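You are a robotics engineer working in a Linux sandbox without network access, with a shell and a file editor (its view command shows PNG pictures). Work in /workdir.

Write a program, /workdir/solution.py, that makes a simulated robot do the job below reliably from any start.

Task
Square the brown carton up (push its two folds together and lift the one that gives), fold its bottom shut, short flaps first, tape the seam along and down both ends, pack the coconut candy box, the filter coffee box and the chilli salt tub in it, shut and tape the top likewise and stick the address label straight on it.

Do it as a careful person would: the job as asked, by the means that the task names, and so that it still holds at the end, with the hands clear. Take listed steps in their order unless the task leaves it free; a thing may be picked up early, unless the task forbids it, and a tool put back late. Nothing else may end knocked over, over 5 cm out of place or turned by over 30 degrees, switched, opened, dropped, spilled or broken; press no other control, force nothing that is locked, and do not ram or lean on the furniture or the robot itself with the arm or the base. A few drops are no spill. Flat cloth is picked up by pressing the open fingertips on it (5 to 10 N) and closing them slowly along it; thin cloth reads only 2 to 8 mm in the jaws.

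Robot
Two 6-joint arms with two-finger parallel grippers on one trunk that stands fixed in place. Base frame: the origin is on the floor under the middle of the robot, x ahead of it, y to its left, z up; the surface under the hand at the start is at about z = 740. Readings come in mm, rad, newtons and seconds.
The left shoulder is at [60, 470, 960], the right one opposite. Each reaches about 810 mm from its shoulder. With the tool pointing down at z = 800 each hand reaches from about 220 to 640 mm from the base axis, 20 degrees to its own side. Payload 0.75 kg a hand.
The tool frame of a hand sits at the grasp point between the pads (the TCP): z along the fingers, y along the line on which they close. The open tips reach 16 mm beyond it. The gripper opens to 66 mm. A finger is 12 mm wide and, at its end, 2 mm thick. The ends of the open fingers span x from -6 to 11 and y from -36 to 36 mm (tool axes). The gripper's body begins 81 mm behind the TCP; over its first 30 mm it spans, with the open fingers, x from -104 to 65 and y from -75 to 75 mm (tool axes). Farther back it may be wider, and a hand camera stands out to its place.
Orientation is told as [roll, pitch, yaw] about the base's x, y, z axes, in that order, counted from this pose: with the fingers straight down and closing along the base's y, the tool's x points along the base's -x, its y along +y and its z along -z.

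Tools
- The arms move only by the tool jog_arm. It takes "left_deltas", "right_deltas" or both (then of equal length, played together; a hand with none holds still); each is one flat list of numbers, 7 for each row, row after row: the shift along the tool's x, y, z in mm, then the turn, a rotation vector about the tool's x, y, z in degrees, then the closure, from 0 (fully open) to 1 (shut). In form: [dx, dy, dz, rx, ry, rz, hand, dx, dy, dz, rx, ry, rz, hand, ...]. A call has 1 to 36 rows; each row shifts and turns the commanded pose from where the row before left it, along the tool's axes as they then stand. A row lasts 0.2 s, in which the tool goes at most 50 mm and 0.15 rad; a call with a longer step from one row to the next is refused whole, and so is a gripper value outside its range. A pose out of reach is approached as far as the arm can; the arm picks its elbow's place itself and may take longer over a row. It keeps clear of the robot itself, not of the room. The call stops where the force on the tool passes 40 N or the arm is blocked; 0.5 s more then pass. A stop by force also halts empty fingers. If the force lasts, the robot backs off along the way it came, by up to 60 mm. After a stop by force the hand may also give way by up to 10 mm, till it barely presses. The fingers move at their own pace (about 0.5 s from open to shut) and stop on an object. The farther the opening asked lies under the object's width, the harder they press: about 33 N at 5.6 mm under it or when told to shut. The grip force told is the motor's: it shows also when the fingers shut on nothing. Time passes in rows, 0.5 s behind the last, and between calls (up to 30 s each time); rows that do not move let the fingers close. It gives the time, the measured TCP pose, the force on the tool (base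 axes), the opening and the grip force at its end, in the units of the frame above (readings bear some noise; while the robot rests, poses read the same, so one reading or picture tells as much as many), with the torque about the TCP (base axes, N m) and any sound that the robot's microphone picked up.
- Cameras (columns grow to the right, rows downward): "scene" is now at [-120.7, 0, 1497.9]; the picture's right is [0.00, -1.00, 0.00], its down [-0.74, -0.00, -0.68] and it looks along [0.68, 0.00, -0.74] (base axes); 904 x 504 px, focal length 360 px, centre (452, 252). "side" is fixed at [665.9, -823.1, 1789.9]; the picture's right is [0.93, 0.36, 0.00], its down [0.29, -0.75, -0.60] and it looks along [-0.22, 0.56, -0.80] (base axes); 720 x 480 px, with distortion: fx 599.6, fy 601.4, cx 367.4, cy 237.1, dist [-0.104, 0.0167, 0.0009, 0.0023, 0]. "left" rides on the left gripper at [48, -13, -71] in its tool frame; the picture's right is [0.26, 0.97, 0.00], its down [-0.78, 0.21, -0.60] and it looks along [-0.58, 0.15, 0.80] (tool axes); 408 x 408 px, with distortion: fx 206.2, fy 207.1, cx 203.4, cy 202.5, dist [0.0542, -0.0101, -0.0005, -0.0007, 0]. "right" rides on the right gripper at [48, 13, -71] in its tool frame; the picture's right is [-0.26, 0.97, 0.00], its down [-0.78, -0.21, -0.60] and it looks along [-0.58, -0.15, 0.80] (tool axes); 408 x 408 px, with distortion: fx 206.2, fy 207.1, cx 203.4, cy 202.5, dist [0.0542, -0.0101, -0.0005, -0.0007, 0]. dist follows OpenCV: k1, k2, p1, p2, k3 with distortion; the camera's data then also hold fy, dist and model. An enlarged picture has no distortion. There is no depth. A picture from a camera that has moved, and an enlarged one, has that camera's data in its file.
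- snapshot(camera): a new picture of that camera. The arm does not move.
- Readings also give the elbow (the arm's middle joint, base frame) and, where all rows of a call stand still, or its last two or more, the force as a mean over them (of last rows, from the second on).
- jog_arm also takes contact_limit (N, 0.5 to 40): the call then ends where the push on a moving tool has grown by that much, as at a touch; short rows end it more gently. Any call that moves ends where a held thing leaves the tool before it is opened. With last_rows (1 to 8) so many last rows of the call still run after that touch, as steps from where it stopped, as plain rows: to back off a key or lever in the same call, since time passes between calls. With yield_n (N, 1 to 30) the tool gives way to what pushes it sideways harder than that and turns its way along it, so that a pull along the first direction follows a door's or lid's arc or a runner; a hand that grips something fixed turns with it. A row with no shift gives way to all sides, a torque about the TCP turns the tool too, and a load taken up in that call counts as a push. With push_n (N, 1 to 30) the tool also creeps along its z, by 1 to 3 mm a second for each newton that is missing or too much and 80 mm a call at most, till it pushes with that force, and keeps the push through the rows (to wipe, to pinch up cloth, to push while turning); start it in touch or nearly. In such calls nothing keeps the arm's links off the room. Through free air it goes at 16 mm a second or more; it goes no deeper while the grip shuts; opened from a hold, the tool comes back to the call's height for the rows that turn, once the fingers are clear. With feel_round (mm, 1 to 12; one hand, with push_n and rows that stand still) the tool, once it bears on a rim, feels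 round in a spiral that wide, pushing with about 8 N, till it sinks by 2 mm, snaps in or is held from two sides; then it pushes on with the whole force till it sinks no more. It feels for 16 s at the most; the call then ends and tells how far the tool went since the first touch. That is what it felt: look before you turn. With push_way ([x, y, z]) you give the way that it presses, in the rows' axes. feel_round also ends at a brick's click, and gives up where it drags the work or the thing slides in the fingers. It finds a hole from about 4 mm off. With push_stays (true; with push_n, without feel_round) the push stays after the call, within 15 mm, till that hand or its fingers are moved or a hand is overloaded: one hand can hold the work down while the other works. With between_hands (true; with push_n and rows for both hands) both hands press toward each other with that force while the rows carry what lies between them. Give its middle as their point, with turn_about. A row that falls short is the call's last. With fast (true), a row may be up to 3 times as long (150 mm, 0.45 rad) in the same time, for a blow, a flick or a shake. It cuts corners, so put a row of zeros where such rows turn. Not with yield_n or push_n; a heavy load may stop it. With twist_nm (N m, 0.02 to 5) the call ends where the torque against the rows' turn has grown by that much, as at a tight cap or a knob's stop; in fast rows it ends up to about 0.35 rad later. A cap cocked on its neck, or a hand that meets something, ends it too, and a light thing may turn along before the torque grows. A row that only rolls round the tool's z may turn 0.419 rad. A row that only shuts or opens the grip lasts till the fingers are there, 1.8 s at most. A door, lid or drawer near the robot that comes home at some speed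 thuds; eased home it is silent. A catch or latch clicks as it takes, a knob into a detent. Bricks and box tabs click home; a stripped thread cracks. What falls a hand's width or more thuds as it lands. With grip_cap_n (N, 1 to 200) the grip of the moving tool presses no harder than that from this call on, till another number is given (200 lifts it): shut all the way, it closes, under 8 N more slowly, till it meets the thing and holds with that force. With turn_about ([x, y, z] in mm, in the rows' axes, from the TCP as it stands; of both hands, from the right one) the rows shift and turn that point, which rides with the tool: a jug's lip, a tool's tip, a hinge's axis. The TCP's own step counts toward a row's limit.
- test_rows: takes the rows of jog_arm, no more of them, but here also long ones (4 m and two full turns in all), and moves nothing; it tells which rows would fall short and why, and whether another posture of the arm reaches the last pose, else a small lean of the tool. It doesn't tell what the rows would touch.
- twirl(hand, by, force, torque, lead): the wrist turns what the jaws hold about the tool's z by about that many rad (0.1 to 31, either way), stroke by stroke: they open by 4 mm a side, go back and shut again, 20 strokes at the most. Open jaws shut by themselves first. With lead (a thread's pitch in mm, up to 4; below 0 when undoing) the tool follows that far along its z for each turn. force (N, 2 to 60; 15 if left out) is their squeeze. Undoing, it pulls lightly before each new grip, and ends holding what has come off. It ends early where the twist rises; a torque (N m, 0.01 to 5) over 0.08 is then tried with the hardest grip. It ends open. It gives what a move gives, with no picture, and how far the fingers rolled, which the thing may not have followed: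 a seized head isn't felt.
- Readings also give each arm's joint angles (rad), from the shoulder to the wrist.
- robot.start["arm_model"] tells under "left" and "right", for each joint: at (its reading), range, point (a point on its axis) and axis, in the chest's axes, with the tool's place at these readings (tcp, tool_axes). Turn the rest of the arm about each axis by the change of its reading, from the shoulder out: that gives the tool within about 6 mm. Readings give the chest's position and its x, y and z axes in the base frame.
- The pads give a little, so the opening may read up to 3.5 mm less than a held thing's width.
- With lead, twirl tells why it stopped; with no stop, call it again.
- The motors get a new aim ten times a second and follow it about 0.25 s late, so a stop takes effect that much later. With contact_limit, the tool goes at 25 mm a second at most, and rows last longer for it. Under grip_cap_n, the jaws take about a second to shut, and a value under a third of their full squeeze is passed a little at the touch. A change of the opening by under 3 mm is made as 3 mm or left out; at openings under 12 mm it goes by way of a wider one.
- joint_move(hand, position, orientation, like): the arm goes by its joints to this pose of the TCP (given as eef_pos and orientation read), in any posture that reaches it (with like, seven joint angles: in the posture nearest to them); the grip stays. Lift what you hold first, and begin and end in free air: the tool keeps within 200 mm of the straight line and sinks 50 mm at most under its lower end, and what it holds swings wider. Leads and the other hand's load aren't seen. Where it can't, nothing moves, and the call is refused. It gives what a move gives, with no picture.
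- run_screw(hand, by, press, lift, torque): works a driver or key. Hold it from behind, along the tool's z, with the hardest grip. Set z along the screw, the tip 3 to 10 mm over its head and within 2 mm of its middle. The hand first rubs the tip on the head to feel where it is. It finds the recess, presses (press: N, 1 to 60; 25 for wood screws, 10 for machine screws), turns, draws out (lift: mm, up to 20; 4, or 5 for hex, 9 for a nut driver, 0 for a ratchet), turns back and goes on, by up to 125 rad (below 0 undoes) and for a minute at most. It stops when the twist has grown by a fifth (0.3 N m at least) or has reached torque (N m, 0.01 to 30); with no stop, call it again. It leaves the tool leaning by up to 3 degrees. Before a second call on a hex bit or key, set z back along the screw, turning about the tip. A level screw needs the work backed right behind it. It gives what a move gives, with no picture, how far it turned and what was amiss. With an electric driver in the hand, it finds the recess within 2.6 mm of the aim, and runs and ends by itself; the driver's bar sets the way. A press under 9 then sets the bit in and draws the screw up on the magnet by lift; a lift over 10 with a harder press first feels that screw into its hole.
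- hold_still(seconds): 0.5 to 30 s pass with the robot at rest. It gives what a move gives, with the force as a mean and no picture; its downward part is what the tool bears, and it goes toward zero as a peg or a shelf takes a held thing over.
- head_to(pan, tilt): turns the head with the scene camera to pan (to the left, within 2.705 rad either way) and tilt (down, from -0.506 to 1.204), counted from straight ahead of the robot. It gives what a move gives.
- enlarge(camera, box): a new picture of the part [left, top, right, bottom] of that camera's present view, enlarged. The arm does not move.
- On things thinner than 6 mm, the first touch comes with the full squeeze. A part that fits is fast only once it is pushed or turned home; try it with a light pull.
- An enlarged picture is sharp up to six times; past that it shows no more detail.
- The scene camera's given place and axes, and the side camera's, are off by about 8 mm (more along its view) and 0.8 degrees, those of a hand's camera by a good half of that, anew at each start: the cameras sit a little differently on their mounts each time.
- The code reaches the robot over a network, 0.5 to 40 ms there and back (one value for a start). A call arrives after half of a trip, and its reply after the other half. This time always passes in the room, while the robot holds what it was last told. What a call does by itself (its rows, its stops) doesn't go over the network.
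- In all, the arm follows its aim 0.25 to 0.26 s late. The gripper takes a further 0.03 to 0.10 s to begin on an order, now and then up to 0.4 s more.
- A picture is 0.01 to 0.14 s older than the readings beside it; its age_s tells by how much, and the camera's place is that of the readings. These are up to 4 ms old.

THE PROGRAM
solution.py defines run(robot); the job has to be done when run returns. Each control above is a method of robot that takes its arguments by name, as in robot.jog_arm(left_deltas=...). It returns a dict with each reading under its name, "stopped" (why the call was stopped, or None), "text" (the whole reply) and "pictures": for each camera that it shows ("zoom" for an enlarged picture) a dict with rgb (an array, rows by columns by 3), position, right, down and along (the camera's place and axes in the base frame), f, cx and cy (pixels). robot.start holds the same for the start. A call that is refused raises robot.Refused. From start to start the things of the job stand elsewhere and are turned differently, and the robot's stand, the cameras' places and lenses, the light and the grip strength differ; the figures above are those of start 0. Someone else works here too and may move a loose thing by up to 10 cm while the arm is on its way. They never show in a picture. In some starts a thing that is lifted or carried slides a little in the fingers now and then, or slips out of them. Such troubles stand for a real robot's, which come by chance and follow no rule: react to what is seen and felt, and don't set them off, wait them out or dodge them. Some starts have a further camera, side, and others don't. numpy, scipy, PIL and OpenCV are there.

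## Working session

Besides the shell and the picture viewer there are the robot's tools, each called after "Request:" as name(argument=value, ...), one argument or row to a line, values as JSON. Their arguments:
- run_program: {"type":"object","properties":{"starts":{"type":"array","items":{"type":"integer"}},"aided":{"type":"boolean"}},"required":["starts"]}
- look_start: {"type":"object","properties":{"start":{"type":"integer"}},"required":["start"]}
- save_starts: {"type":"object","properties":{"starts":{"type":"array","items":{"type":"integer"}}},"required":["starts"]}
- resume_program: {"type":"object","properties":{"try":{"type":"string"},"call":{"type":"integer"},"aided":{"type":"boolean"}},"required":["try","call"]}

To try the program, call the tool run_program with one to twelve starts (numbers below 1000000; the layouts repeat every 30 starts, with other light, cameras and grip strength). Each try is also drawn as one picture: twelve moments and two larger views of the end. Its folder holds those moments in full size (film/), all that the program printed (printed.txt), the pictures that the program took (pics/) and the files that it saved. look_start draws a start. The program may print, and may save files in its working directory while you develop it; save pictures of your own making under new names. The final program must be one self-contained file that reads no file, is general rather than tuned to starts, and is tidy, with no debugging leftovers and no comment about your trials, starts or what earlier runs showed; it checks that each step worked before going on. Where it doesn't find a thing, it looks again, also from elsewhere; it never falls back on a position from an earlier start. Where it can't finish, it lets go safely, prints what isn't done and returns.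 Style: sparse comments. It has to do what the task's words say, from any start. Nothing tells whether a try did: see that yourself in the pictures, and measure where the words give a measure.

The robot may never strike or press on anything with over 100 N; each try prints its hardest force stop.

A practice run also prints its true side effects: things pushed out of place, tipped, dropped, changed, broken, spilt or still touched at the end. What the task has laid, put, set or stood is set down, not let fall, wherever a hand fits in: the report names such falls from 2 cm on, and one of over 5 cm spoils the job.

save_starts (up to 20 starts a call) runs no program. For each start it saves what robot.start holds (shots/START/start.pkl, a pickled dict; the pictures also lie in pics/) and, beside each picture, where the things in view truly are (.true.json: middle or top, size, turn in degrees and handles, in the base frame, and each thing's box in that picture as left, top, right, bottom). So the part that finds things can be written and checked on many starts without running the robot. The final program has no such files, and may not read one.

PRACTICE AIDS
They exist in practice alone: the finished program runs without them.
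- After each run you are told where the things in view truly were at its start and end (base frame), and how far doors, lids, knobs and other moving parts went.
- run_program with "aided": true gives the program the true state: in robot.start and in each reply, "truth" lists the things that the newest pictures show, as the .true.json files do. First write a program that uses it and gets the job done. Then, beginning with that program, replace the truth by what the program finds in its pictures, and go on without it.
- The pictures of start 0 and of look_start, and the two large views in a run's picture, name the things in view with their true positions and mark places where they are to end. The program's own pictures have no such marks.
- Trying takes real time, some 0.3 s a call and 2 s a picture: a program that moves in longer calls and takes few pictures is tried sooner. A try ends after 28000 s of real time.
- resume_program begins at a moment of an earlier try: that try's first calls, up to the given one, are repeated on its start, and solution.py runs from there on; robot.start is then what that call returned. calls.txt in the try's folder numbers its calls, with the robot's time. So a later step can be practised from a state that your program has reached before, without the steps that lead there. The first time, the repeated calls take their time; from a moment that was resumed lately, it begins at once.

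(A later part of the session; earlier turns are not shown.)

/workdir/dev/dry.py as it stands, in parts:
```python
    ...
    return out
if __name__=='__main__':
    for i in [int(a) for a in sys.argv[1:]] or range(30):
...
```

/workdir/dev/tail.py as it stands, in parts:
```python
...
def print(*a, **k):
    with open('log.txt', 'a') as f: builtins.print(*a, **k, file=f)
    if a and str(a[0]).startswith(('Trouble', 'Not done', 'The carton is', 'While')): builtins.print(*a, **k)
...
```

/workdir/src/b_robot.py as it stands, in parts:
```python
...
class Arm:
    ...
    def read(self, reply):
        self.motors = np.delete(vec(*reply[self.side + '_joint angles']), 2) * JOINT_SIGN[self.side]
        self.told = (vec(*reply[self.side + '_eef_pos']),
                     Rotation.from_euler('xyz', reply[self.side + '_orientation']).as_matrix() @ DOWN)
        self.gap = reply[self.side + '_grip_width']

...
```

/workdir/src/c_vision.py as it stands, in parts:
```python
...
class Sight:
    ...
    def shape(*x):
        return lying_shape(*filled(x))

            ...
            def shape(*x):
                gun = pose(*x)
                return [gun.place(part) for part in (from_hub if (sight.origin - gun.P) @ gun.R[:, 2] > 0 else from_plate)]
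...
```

View /workdir/v/m.png

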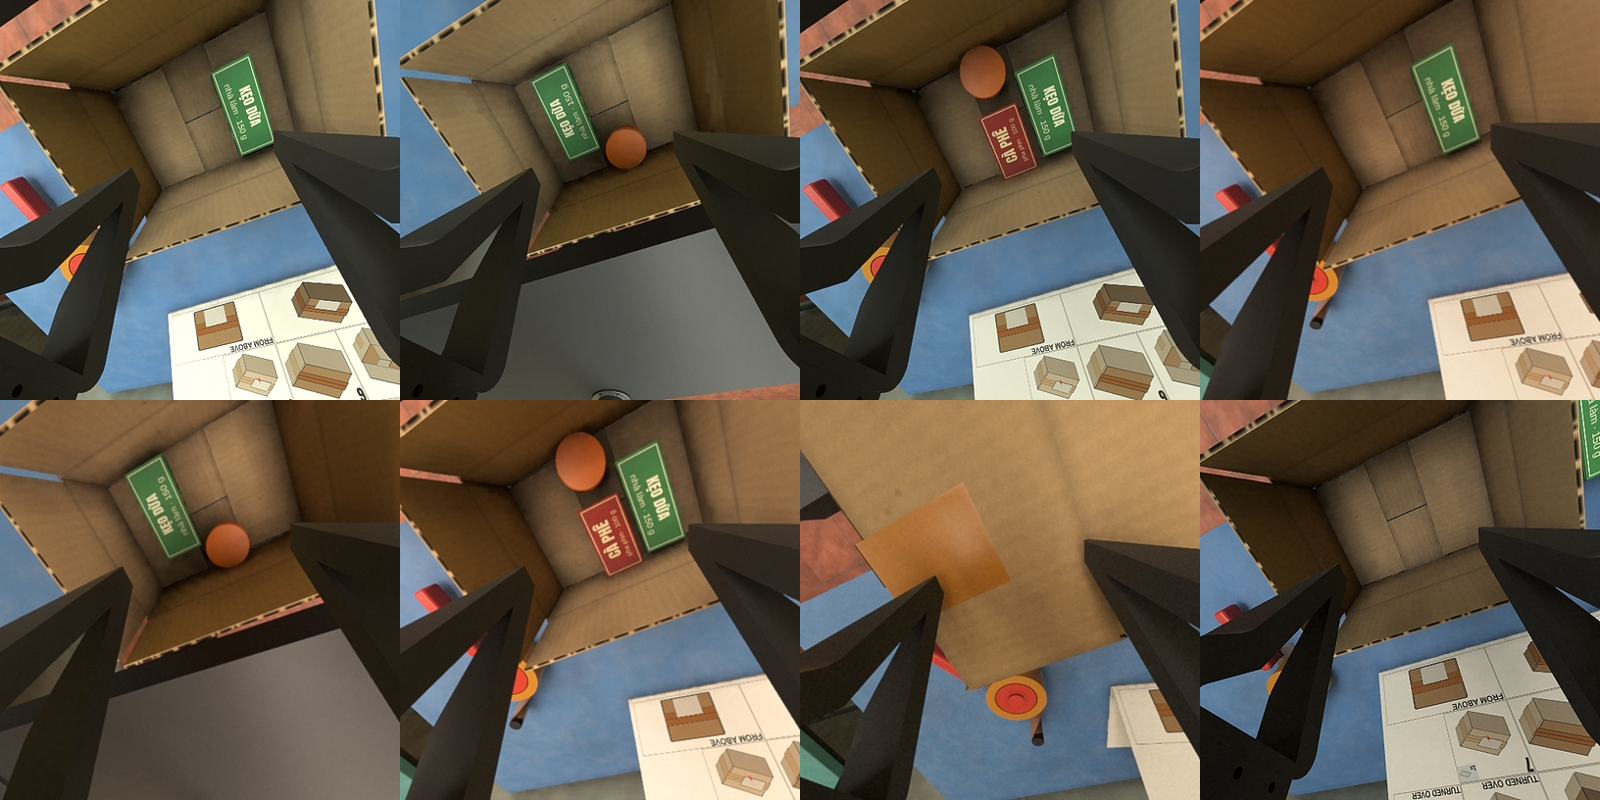

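```bash
cd /workdir; grep -n "held gun\|^hover\|^on \|^at \|^off" runs/108_start204/log.txt | cut -c1-200 | head -70
```

```text
51:held gun [-18 13.5 -6.2] 0.96 [-80 -37 232.2] | true roller in tool [-78.6 -22.7 226.3] turn [-1.2 -18.4 -3.1]
52:held gun [12.5 20.6 -10.6] 0.96 [42.6 -37.2 245.2] | true roller in tool [41.4 -23.2 240.7] turn [-1.7 11.8 -1.8]
53:held gun [25 21 -13.2] 0.9 [90.8 -36.9 228.3] | true roller in tool [94.8 -26.6 225.6] turn [-1.3 26 -2.9]
55:hover aim [1 0 84] lag [2 4 2] w22 true [-2 0 87] psi 41 tilt -1 F[7 0 1] box [-4 -2 0] 
56:on aim [1 0 63] lag [1 -4 0] w22 true [-4 -4 66] psi 40 tilt -2 F[4 -3 8] box [-4 -2 0] ['rip']
57:at aim [1 -70 63] lag [-2 -4 -5] w22 true [-3 -66 65] psi 42 tilt -2 F[-4 3 -4] box [-4 -2 0] ['rip']
61:hover aim [-2 138 -12] lag [0 1 1] w22 true [-6 130 -6] psi 2 tilt -1 F[-5 -13 -11] box [-4 -2 0] ['snap']
62:on aim [-2 106 -12] lag [-1 -1 0] w23 true [-2 128 -9] psi 9 tilt -1 F[5 20 0] box [-4 -2 0] 
63:at aim [-2 106 60] lag [12 -28 4] w22 true [12 70 66] psi 5 tilt 0 F[0 -1 -4] box [-4 -2 0] ['rip, rip']
64:hover aim [0 60 84] lag [2 2 2] w22 true [3 56 86] psi 24 tilt -0 F[5 6 4] box [-4 -2 0] ['rip']
65:on aim [0 60 68] lag [-1 -4 -1] w22 true [0 49 66] psi 24 tilt -1 F[3 3 8] box [-4 -2 0] ['snap, rip']
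66:at aim [0 95 68] lag [3 -4 -1] w22 true [3 84 66] psi 24 tilt -0 F[-3 -6 -1] box [-4 -2 0] ['rip']
67:at aim [5 -138 68] lag [-6 -11 -12] w22 true [1 -147 55] psi 29 tilt -2 F[-5 3 -10] box [-4 -2 0] ['rip, rip, rip, rip']
68:hover aim [-2 -150 34] lag [2 4 3] w22 true [4 -144 41] psi 65 tilt 0 F[0 1 -2] box [-4 -2 0] 
69:on aim [-2 -118 34] lag [-3 1 5] w23 true [0 -127 25] psi 60 tilt 1 F[2 -16 -4] box [-4 -2 0] ['rip']
70:at aim [-2 -118 49] lag [-1 2 3] w23 true [2 -128 36] psi 59 tilt 1 F[0 -8 -11] box [-4 -2 0] ['rip']
71:at aim [-2 -118 -2] lag [3 1 7] w23 true [6 -127 -8] psi 60 tilt 1 F[2 -12 1] box [-4 -2 0] ['rip']
72:at aim [-2 -118 -2] lag [2 6 10] w23 true [3 -128 -4] psi 38 tilt 1 F[0 -11 -7] box [-4 -2 0] ['snap']
73:off aim [-2 -245 18] lag [0 4 1] w23 true [2 -256 13] psi 26 tilt 0 F[-4 5 -8] box [-4 -2 0] 
147:held gun [-17 13.1 -6.2] 0.96 [-75.9 -37 233.1] | true roller in tool [-76.2 -22.1 228.7] turn [-1.3 -17.4 -3.1]
148:held gun [15 18 -12.1] 0.95 [50.8 -37.1 240.1] | true roller in tool [51 -24.5 239.3] turn [-1.5 14.5 -2.6]
150:hover aim [1 0 84] lag [2 4 4] w22 true [1 5 94] psi 41 tilt -0 F[7 1 0] box [-3 -4 -2] 
151:on aim [1 0 60] lag [-2 -2 -1] w22 true [-6 1 65] psi 41 tilt -1 F[3 -2 6] box [-3 -4 -2] ['rip']
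152:at aim [1 -70 60] lag [-4 -4 -6] w22 true [-5 -63 65] psi 42 tilt -1 F[-6 4 -4] box [-3 -4 -2] ['rip, rip']
156:hover aim [-2 138 -12] lag [1 2 -2] w22 true [-1 134 -6] psi 3 tilt -0 F[-7 -11 -9] box [-3 -4 -2] ['snap']
157:on aim [-2 102 -12] lag [1 -1 -1] w23 true [-3 126 -6] psi 9 tilt -1 F[6 18 -2] box [-3 -4 -2] ['rip']
158:at aim [-2 102 60] lag [10 -25 1] w22 true [7 74 66] psi 5 tilt 0 F[1 1 -6] box [-3 -4 -2] ['snap, rip, rip']
159:hover aim [0 60 84] lag [2 -1 2] w22 true [0 56 89] psi 25 tilt -0 F[7 5 1] box [-3 -4 -2] 
160:on aim [0 60 62] lag [0 -5 0] w22 true [-2 52 66] psi 24 tilt -0 F[5 2 8] box [-3 -4 -2] ['snap, rip']
161:at aim [0 95 62] lag [0 -4 0] w22 true [-2 88 66] psi 25 tilt -1 F[-4 -6 1] box [-3 -4 -2] ['rip']
162:at aim [5 -138 62] lag [-8 -8 -11] w22 true [-5 -138 57] psi 30 tilt -1 F[-5 2 -8] box [-3 -4 -2] ['rip, rip, rip, rip']
163:hover aim [-2 -150 34] lag [2 4 4] w22 true [2 -141 48] psi 66 tilt 0 F[-1 1 -3] box [-3 -4 -2] 
164:on aim [-2 -1 34] lag [-11 19 21] w22 true [-13 23 65] psi 69 tilt -1 F[5 -5 -5] box [-3 -4 -2] ['snap, rip']
165:at aim [-2 -1 49] lag [-9 17 15] w22 true [-13 22 73] psi 68 tilt -2 F[-1 0 -10] box [-3 -4 -2] ['snap']
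166:at aim [-2 -1 -2] lag [-3 22 30] w23 true [-4 36 65] psi 77 tilt 0 F[2 -3 9] box [-3 -4 -2] ['rip']
167:at aim [-2 -1 -2] lag [27 19 42] w23 true [-3 40 66] psi 55 tilt -2 F[-4 -17 14] box [-3 -4 -2] 
168:off aim [-2 -246 18] lag [4 1 1] w23 true [-14 -259 18] psi 26 tilt -3 F[-2 3 -7] box [-3 -4 -2] ['rip, rip', 'rip, snap']
191:held gun [-14 16.5 -6.8] 0.96 [-65.2 -37.1 239.7] | true roller in tool [-61.2 -22.8 234.3] turn [-1.3 -13.4 -2.4]
192:held gun [13.2 21.8 -12.2] 0.96 [44.3 -37.2 245.6] | true roller in tool [42 -23.5 242.2] turn [-1.7 12.4 -3.8]
196:hover aim [0 138 -12] lag [0 0 -1] w22 true [0 132 -2] psi 2 tilt 0 F[-8 -13 -9] box [-2 -4 -2] 
197:on aim [0 100 -12] lag [-1 0 0] w23 true [-1 127 -3] psi 10 tilt -0 F[8 20 -2] box [-2 -4 -2] ['rip']
198:at aim [0 100 60] lag [9 -30 -3] w22 true [10 63 66] psi 4 tilt -0 F[0 1 -9] box [-2 -4 -2] ['snap, rip, rip']
199:hover aim [2 60 84] lag [4 1 1] w22 true [2 54 91] psi 24 tilt -0 F[6 6 1] box [-2 -4 -2] 
200:on aim [2 60 61] lag [-1 -3 -1] w22 true [-1 52 66] psi 24 tilt -0 F[4 5 9] box [-2 -4 -2] ['snap, rip']
201:at aim [2 95 61] lag [1 -3 -1] w22 true [3 87 66] psi 25 tilt 1 F[-4 -6 0] box [-2 -4 -2] ['rip']
202:at aim [7 -138 61] lag [-9 -8 -12] w22 true [-4 -142 57] psi 30 tilt -1 F[-6 3 -9] box [-2 -4 -2] ['rip, rip, rip, rip']
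203:hover aim [0 -151 34] lag [-1 4 4] w22 true [0 -145 49] psi 66 tilt 1 F[1 0 -2] box [-2 -4 -2] 
204:on aim [0 -8 34] lag [-11 19 21] w22 true [-10 11 64] psi 68 tilt -0 F[6 -4 -3] box [-2 -4 -2] ['snap']
205:at aim [0 -8 49] lag [-10 17 15] w22 true [-9 10 73] psi 68 tilt -0 F[0 0 -10] box [-2 -4 -2] 
206:at aim [0 -8 -2] lag [-9 23 29] w23 true [-9 27 66] psi 77 tilt -0 F[1 -2 7] box [-2 -4 -2] ['rip']
207:at aim [0 -8 -2] lag [13 28 39] w23 true [-3 40 66] psi 55 tilt -1 F[-5 -14 11] box [-2 -4 -2] ['rip']
208:off aim [0 -246 18] lag [2 2 1] w23 true [-9 -261 20] psi 25 tilt -1 F[0 2 -8] box [-2 -4 -2] ['rip, rip', 'rip, snap']
```

```bash
cd /workdir && python3 - <<'E'
import glob,re,numpy as np
num=lambda s:np.array([float(v) for v in s.split()])
pat=re.compile(r'^(\w+) aim \[(.*?)\] lag \[(.*?)\] w(\d+) true \[(.*?)\] psi (-?\d+)')
rows=[]
for f in sorted(glob.glob('runs/09[0-9]_*/log.txt')+glob.glob('runs/10[0-9]_*/log.txt')+glob.glob('runs/08[6-9]_*/log.txt')):
    T=[(m[1],num(m[2]),num(m[3]),num(m[5]),int(m[6])) for l in open(f) if (m:=pat.match(l))]
    for i,t in enumerate(T):
        if t[0]=='hover' and t[1][1]<-140 and i+4<len(T) and i>=7 and T[i+1][0]=='on':
            top=T[i-3]; left=T[i-7]
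            rows.append((f.split('/')[1],t[3][2]-t[1][2],T[i+1][3][2],T[i+1][1][1],T[i+2][3][2],T[i+3][3][2],T[i+4][3][2],top[1][2],left[3][2]-left[1][2],T[i-6][3][2],T[i-6][1][1]))
A=np.array([r[1:] for r in rows]);print(len(A))
names='hover_dz on_z on_aimy up_z down_z cut_z top_aimz left_dz left_on_z left_aimy'.split()
for n,c in zip(names,A.T): print(n,np.percentile(c,[0,5,25,50,75,95,100]))
print(np.corrcoef(A[:,0],A[:,6])[0,1])
for r in rows:
    if r[1]>9 or r[1]<-6: print(*r)
E
```

```text
141
hover_dz [-28. -13.  -1.   3.   6.  10.  32.]
on_z [-36.  -4.  18.  22.  25.  29.  66.]
on_aimy [-144. -124. -119. -117. -114.  -97.   -1.]
up_z [-27.   6.  32.  38.  43.  50.  73.]
down_z [-71. -38. -19. -14. -11.  -5.  67.]
cut_z [-65. -23. -10.  -7.  -6.  61.  67.]
top_aimz [59. 62. 64. 66. 69. 75. 90.]
left_dz [-35.  -7.  -1.   1.   3.   6.  10.]
left_on_z [-50. -23. -16. -14. -11.  -8.  -3.]
left_aimy [ 71.  77.  91.  94.  96.  99. 106.]
-0.598702155811421
086_start19 -8.0 10.0 -102.0 32.0 -30.0 -11.0 65.0 4.0 -13.0 82.0
086_start19 -8.0 -5.0 -94.0 17.0 -38.0 -20.0 63.0 6.0 -9.0 81.0
086_start25 -9.0 19.0 -114.0 38.0 -20.0 -10.0 66.0 0.0 -14.0 84.0
086_start25 -13.0 19.0 -113.0 38.0 -22.0 -10.0 62.0 3.0 -9.0 86.0
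087_start43 -16.0 22.0 -122.0 41.0 -14.0 -10.0 66.0 3.0 -14.0 93.0
089_start32 10.0 29.0 -114.0 60.0 60.0 61.0 61.0 2.0 -10.0 94.0
089_start38 -9.0 24.0 -124.0 46.0 -14.0 -8.0 66.0 1.0 -12.0 90.0
089_start39 -14.0 14.0 -121.0 38.0 -21.0 -14.0 74.0 -3.0 -20.0 94.0
090_start77 12.0 30.0 -113.0 61.0 66.0 65.0 59.0 6.0 -7.0 92.0
090_start80 13.0 28.0 -114.0 63.0 67.0 65.0 62.0 3.0 -13.0 95.0
090_start80 10.0 27.0 -122.0 49.0 -9.0 -5.0 68.0 6.0 -10.0 92.0
095_start17 -28.0 -36.0 -105.0 -27.0 -71.0 -56.0 90.0 -32.0 -48.0 85.0
095_start20 -7.0 5.0 -118.0 18.0 -32.0 -19.0 78.0 -11.0 -27.0 83.0
096_start2 10.0 27.0 -114.0 40.0 -5.0 -3.0 62.0 6.0 -7.0 97.0
096_start20 -8.0 12.0 -126.0 21.0 -29.0 -21.0 76.0 -11.0 -25.0 82.0
096_start27 10.0 28.0 -115.0 39.0 -7.0 -3.0 63.0 2.0 -11.0 93.0
099_start174 10.0 28.0 -114.0 39.0 -8.0 -3.0 62.0 8.0 -5.0 97.0
100_start24 10.0 27.0 -111.0 36.0 -11.0 -3.0 63.0 4.0 -9.0 97.0
101_start12 -14.0 -17.0 -79.0 -6.0 -39.0 -21.0 72.0 0.0 -14.0 77.0
101_start12 -9.0 -4.0 -100.0 5.0 -38.0 -25.0 70.0 1.0 -15.0 72.0
101_start12 -7.0 -5.0 -99.0 6.0 -38.0 -22.0 73.0 0.0 -13.0 73.0
101_start12 -13.0 -6.0 -96.0 7.0 -39.0 -22.0 69.0 3.0 -11.0 71.0
102_start19 -9.0 26.0 -114.0 37.0 -13.0 -5.0 62.0 4.0 -9.0 92.0
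102_start25 -11.0 26.0 -113.0 36.0 -13.0 -6.0 61.0 4.0 -9.0 88.0
105_start12 -21.0 4.0 -119.0 13.0 -37.0 -25.0 78.0 -7.0 -22.0 91.0
105_start21 -8.0 12.0 -121.0 22.0 -26.0 -13.0 74.0 -7.0 -23.0 91.0
105_start28 32.0 66.0 -20.0 66.0 67.0 64.0 60.0 -35.0 -50.0 74.0
105_start5 -14.0 -3.0 -130.0 6.0 -41.0 -32.0 89.0 -23.0 -40.0 84.0
108_start199 12.0 30.0 -117.0 40.0 -5.0 -1.0 62.0 4.0 -10.0 94.0
108_start204 14.0 65.0 -1.0 73.0 65.0 66.0 62.0 6.0 -6.0 102.0
108_start204 15.0 64.0 -8.0 73.0 66.0 66.0 61.0 10.0 -3.0 100.0
```

```bash
cd /workdir && cat > dev/endstat.py <<'E'
import glob,re,sys,numpy as np
num=lambda s:np.array([float(v) for v in s.split()])
pat=re.compile(r'^(\w+) aim \[(.*?)\] lag \[(.*?)\] w(\d+) true \[(.*?)\] psi (-?\d+)')
rows=[]
for f in sorted(sum((glob.glob(f'runs/{p}_*/log.txt') for p in sys.argv[1:]),[])):
    T=[(m[1],num(m[2]),num(m[3]),num(m[5]),int(m[6])) for l in open(f) if (m:=pat.match(l))]
    for i,t in enumerate(T):
        if t[0]=='hover' and t[1][1]<-140 and i+4<len(T) and i>=7 and T[i+1][0]=='on':
            top=T[i-3]; left=T[i-7]
            rows.append((f.split('/')[1],t[3][2]-t[1][2],t[3][2],T[i+1][3][2],T[i+1][1][1],T[i+2][3][2],T[i+3][3][2],T[i+4][3][2],top[1][2],left[3][2]-left[1][2],T[i-6][3][2],T[i-6][1][1]))
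A=np.array([r[1:] for r in rows]);print(len(A))
names='hover_dz hover_z on_z on_aimy up_z down_z cut_z top_aimz left_dz left_on_z left_aimy'.split()
if __name__=='__main__':
    for n,c in zip(names,A.T): print(n,np.percentile(c,[0,5,25,50,75,95,100]))
    if len(A)<30:
        for r in rows: print(*r)
E
python3 - <<'E'
import sys; sys.argv=['x','09[0-9]','10[0-9]']
exec(open('dev/endstat.py').read().replace("__name__=='__main__'","0"))
from scipy.optimize import least_squares
ok=(A[:,2]<50)|(A[:,0]<20)
for tgt in (0,2,4):
  for cols in ([],[7],[10],[7,10]):
    B=A[ok&(A[:,2]<50)&(A[:,4]<58)] if tgt else A[ok]
    M=np.c_[np.ones(len(B)),B[:,cols]-np.array([66,94])[[0 if c==7 else 1 for c in cols]]]
    x=least_squares(lambda x:M@x-B[:,tgt],np.zeros(M.shape[1]),loss='soft_l1',f_scale=4).x
    print(names[tgt],cols,x.round(2),np.percentile(B[:,tgt]-M@x,[0,5,25,75,95,100]).round(0))
E
```

```text
104
hover_dz [] [2.73] [-31. -14.  -4.   4.   7.  12.]
hover_dz [7] [ 3.78 -0.98] [-20. -11.  -3.   2.   6.  10.]
hover_dz [10] [3.09 0.49] [-27. -10.  -3.   4.   8.  10.]
hover_dz [7, 10] [ 3.94 -0.83  0.26] [-17.  -9.  -3.   2.   5.  10.]
on_z [] [21.53] [-58. -26.  -4.   3.   6.  16.]
on_z [7] [22.38 -1.15] [-32. -20.  -2.   2.   6.  16.]
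on_z [10] [21.48  1.  ] [-49. -14.  -3.   3.   9.  22.]
on_z [7, 10] [22.24 -0.85  0.77] [-31.  -8.  -2.   3.   7.  20.]
up_z [] [35.18] [-62. -29.  -5.   4.  13.  16.]
up_z [7] [35.49 -1.32] [-45. -25.  -3.   4.  15.  20.]
up_z [10] [35.4   1.19] [-52. -18.  -4.   5.  13.  18.]
up_z [7, 10] [35.88 -0.91  0.97] [-48. -14.  -4.   6.  14.  21.]
```

```bash
cd /workdir && python3 - <<'E'
import glob,re,numpy as np
num=lambda s:np.array([float(v) for v in s.split()])
pat=re.compile(r'^(\w+) aim \[(.*?)\] lag \[(.*?)\] w(\d+) true \[(.*?)\] psi (-?\d+)')
rows=[]
for f in sorted(glob.glob('runs/09[0-9]_*/log.txt')+glob.glob('runs/10[0-9]_*/log.txt')):
    L=open(f).read().split('\n')
    T=[(m[1],num(m[2]),num(m[3]),num(m[5]),int(m[6]),k) for k,l in enumerate(L) if (m:=pat.match(l))]
    for i,t in enumerate(T):
        if t[0]=='hover' and t[1][1]<-140 and i+5<len(T) and i>=7 and T[i+1][0]=='on':
            k=T[i+5][5]; ls=[l for l in L[k:k+14] if re.match(r'^\[[\d., ]*\]$',l)]
            if len(ls)>=3: rows.append((max(t[3][2],T[i+2][3][2]),f.split('/')[1],'runoff',T[i-1][3][1:],'hover',t[3][2],'on',T[i+1][3][2],'up',T[i+2][3][2],ls[2]))
for r in sorted(rows,key=lambda r:r[0])[:22]: print(*r)
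E
```

```text
6.0 095_start17 runoff [-93.  66.] hover 6.0 on -36.0 up -27.0 [0.01, 0.01, 0.0, 0.01]
13.0 105_start12 runoff [-140.   55.] hover 13.0 on 4.0 up 13.0 [0.47, 0.4, 0.38, 0.39]
20.0 101_start12 runoff [-142.   56.] hover 20.0 on -17.0 up -6.0 [0.02, 0.3, 0.38, 0.32]
20.0 105_start5 runoff [-130.   55.] hover 20.0 on -3.0 up 6.0 [0.61, 0.47, 0.4, 0.38]
21.0 101_start12 runoff [-144.   57.] hover 21.0 on -6.0 up 7.0 [0.52, 0.46, 0.38, 0.32]
25.0 101_start12 runoff [-142.   57.] hover 25.0 on -4.0 up 5.0 [0.51, 0.49, 0.38, 0.31]
26.0 096_start20 runoff [-145.   51.] hover 26.0 on 12.0 up 21.0 [0.41, 0.34, 0.28, 0.24]
26.0 105_start21 runoff [-141.   56.] hover 26.0 on 12.0 up 22.0 [0.51, 0.44, 0.41, 0.4]
27.0 095_start20 runoff [-141.   54.] hover 27.0 on 5.0 up 18.0 [0.51, 0.43, 0.37, 0.31]
27.0 101_start12 runoff [-145.   60.] hover 27.0 on -5.0 up 6.0 [0.55, 0.47, 0.38, 0.33]
29.0 102_start12 runoff [-146.   52.] hover 29.0 on 15.0 up 23.0 [0.46, 0.42, 0.39, 0.41]
30.0 096_start10 runoff [-138.   56.] hover 30.0 on 16.0 up 28.0 [0.57, 0.51, 0.47, 0.4]
30.0 102_start12 runoff [-143.   56.] hover 30.0 on 14.0 up 23.0 [0.52, 0.42, 0.39, 0.34]
30.0 106_start2 runoff [-91.  66.] hover 30.0 on 9.0 up 20.0 [0.01, 0.03, 0.5, 0.46]
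31.0 096_start13 runoff [-142.   56.] hover 30.0 on 19.0 up 31.0 [0.52, 0.48, 0.44, 0.47]
32.0 096_start10 runoff [-148.   50.] hover 32.0 on 19.0 up 30.0 [0.47, 0.43, 0.42, 0.39]
32.0 099_start179 runoff [-134.   59.] hover 32.0 on 18.0 up 26.0 [0.42, 0.33, 0.26, 0.21]
32.0 102_start12 runoff [-142.   56.] hover 32.0 on 13.0 up 22.0 [0.01, 0.27, 0.36, 0.33]
32.0 102_start25 runoff [-147.   54.] hover 32.0 on 22.0 up 32.0 [0.5, 0.47, 0.42, 0.38]
33.0 105_start14 runoff [-143.   53.] hover 33.0 on 17.0 up 29.0 [0.5, 0.46, 0.42]
34.0 101_start12 runoff [-146.   54.] hover 34.0 on 2.0 up 14.0 [0.47, 0.42, 0.42, 0.4]
35.0 099_start177 runoff [-141.   58.] hover 35.0 on 23.0 up 33.0 [0.46, 0.42, 0.37, 0.32]
```

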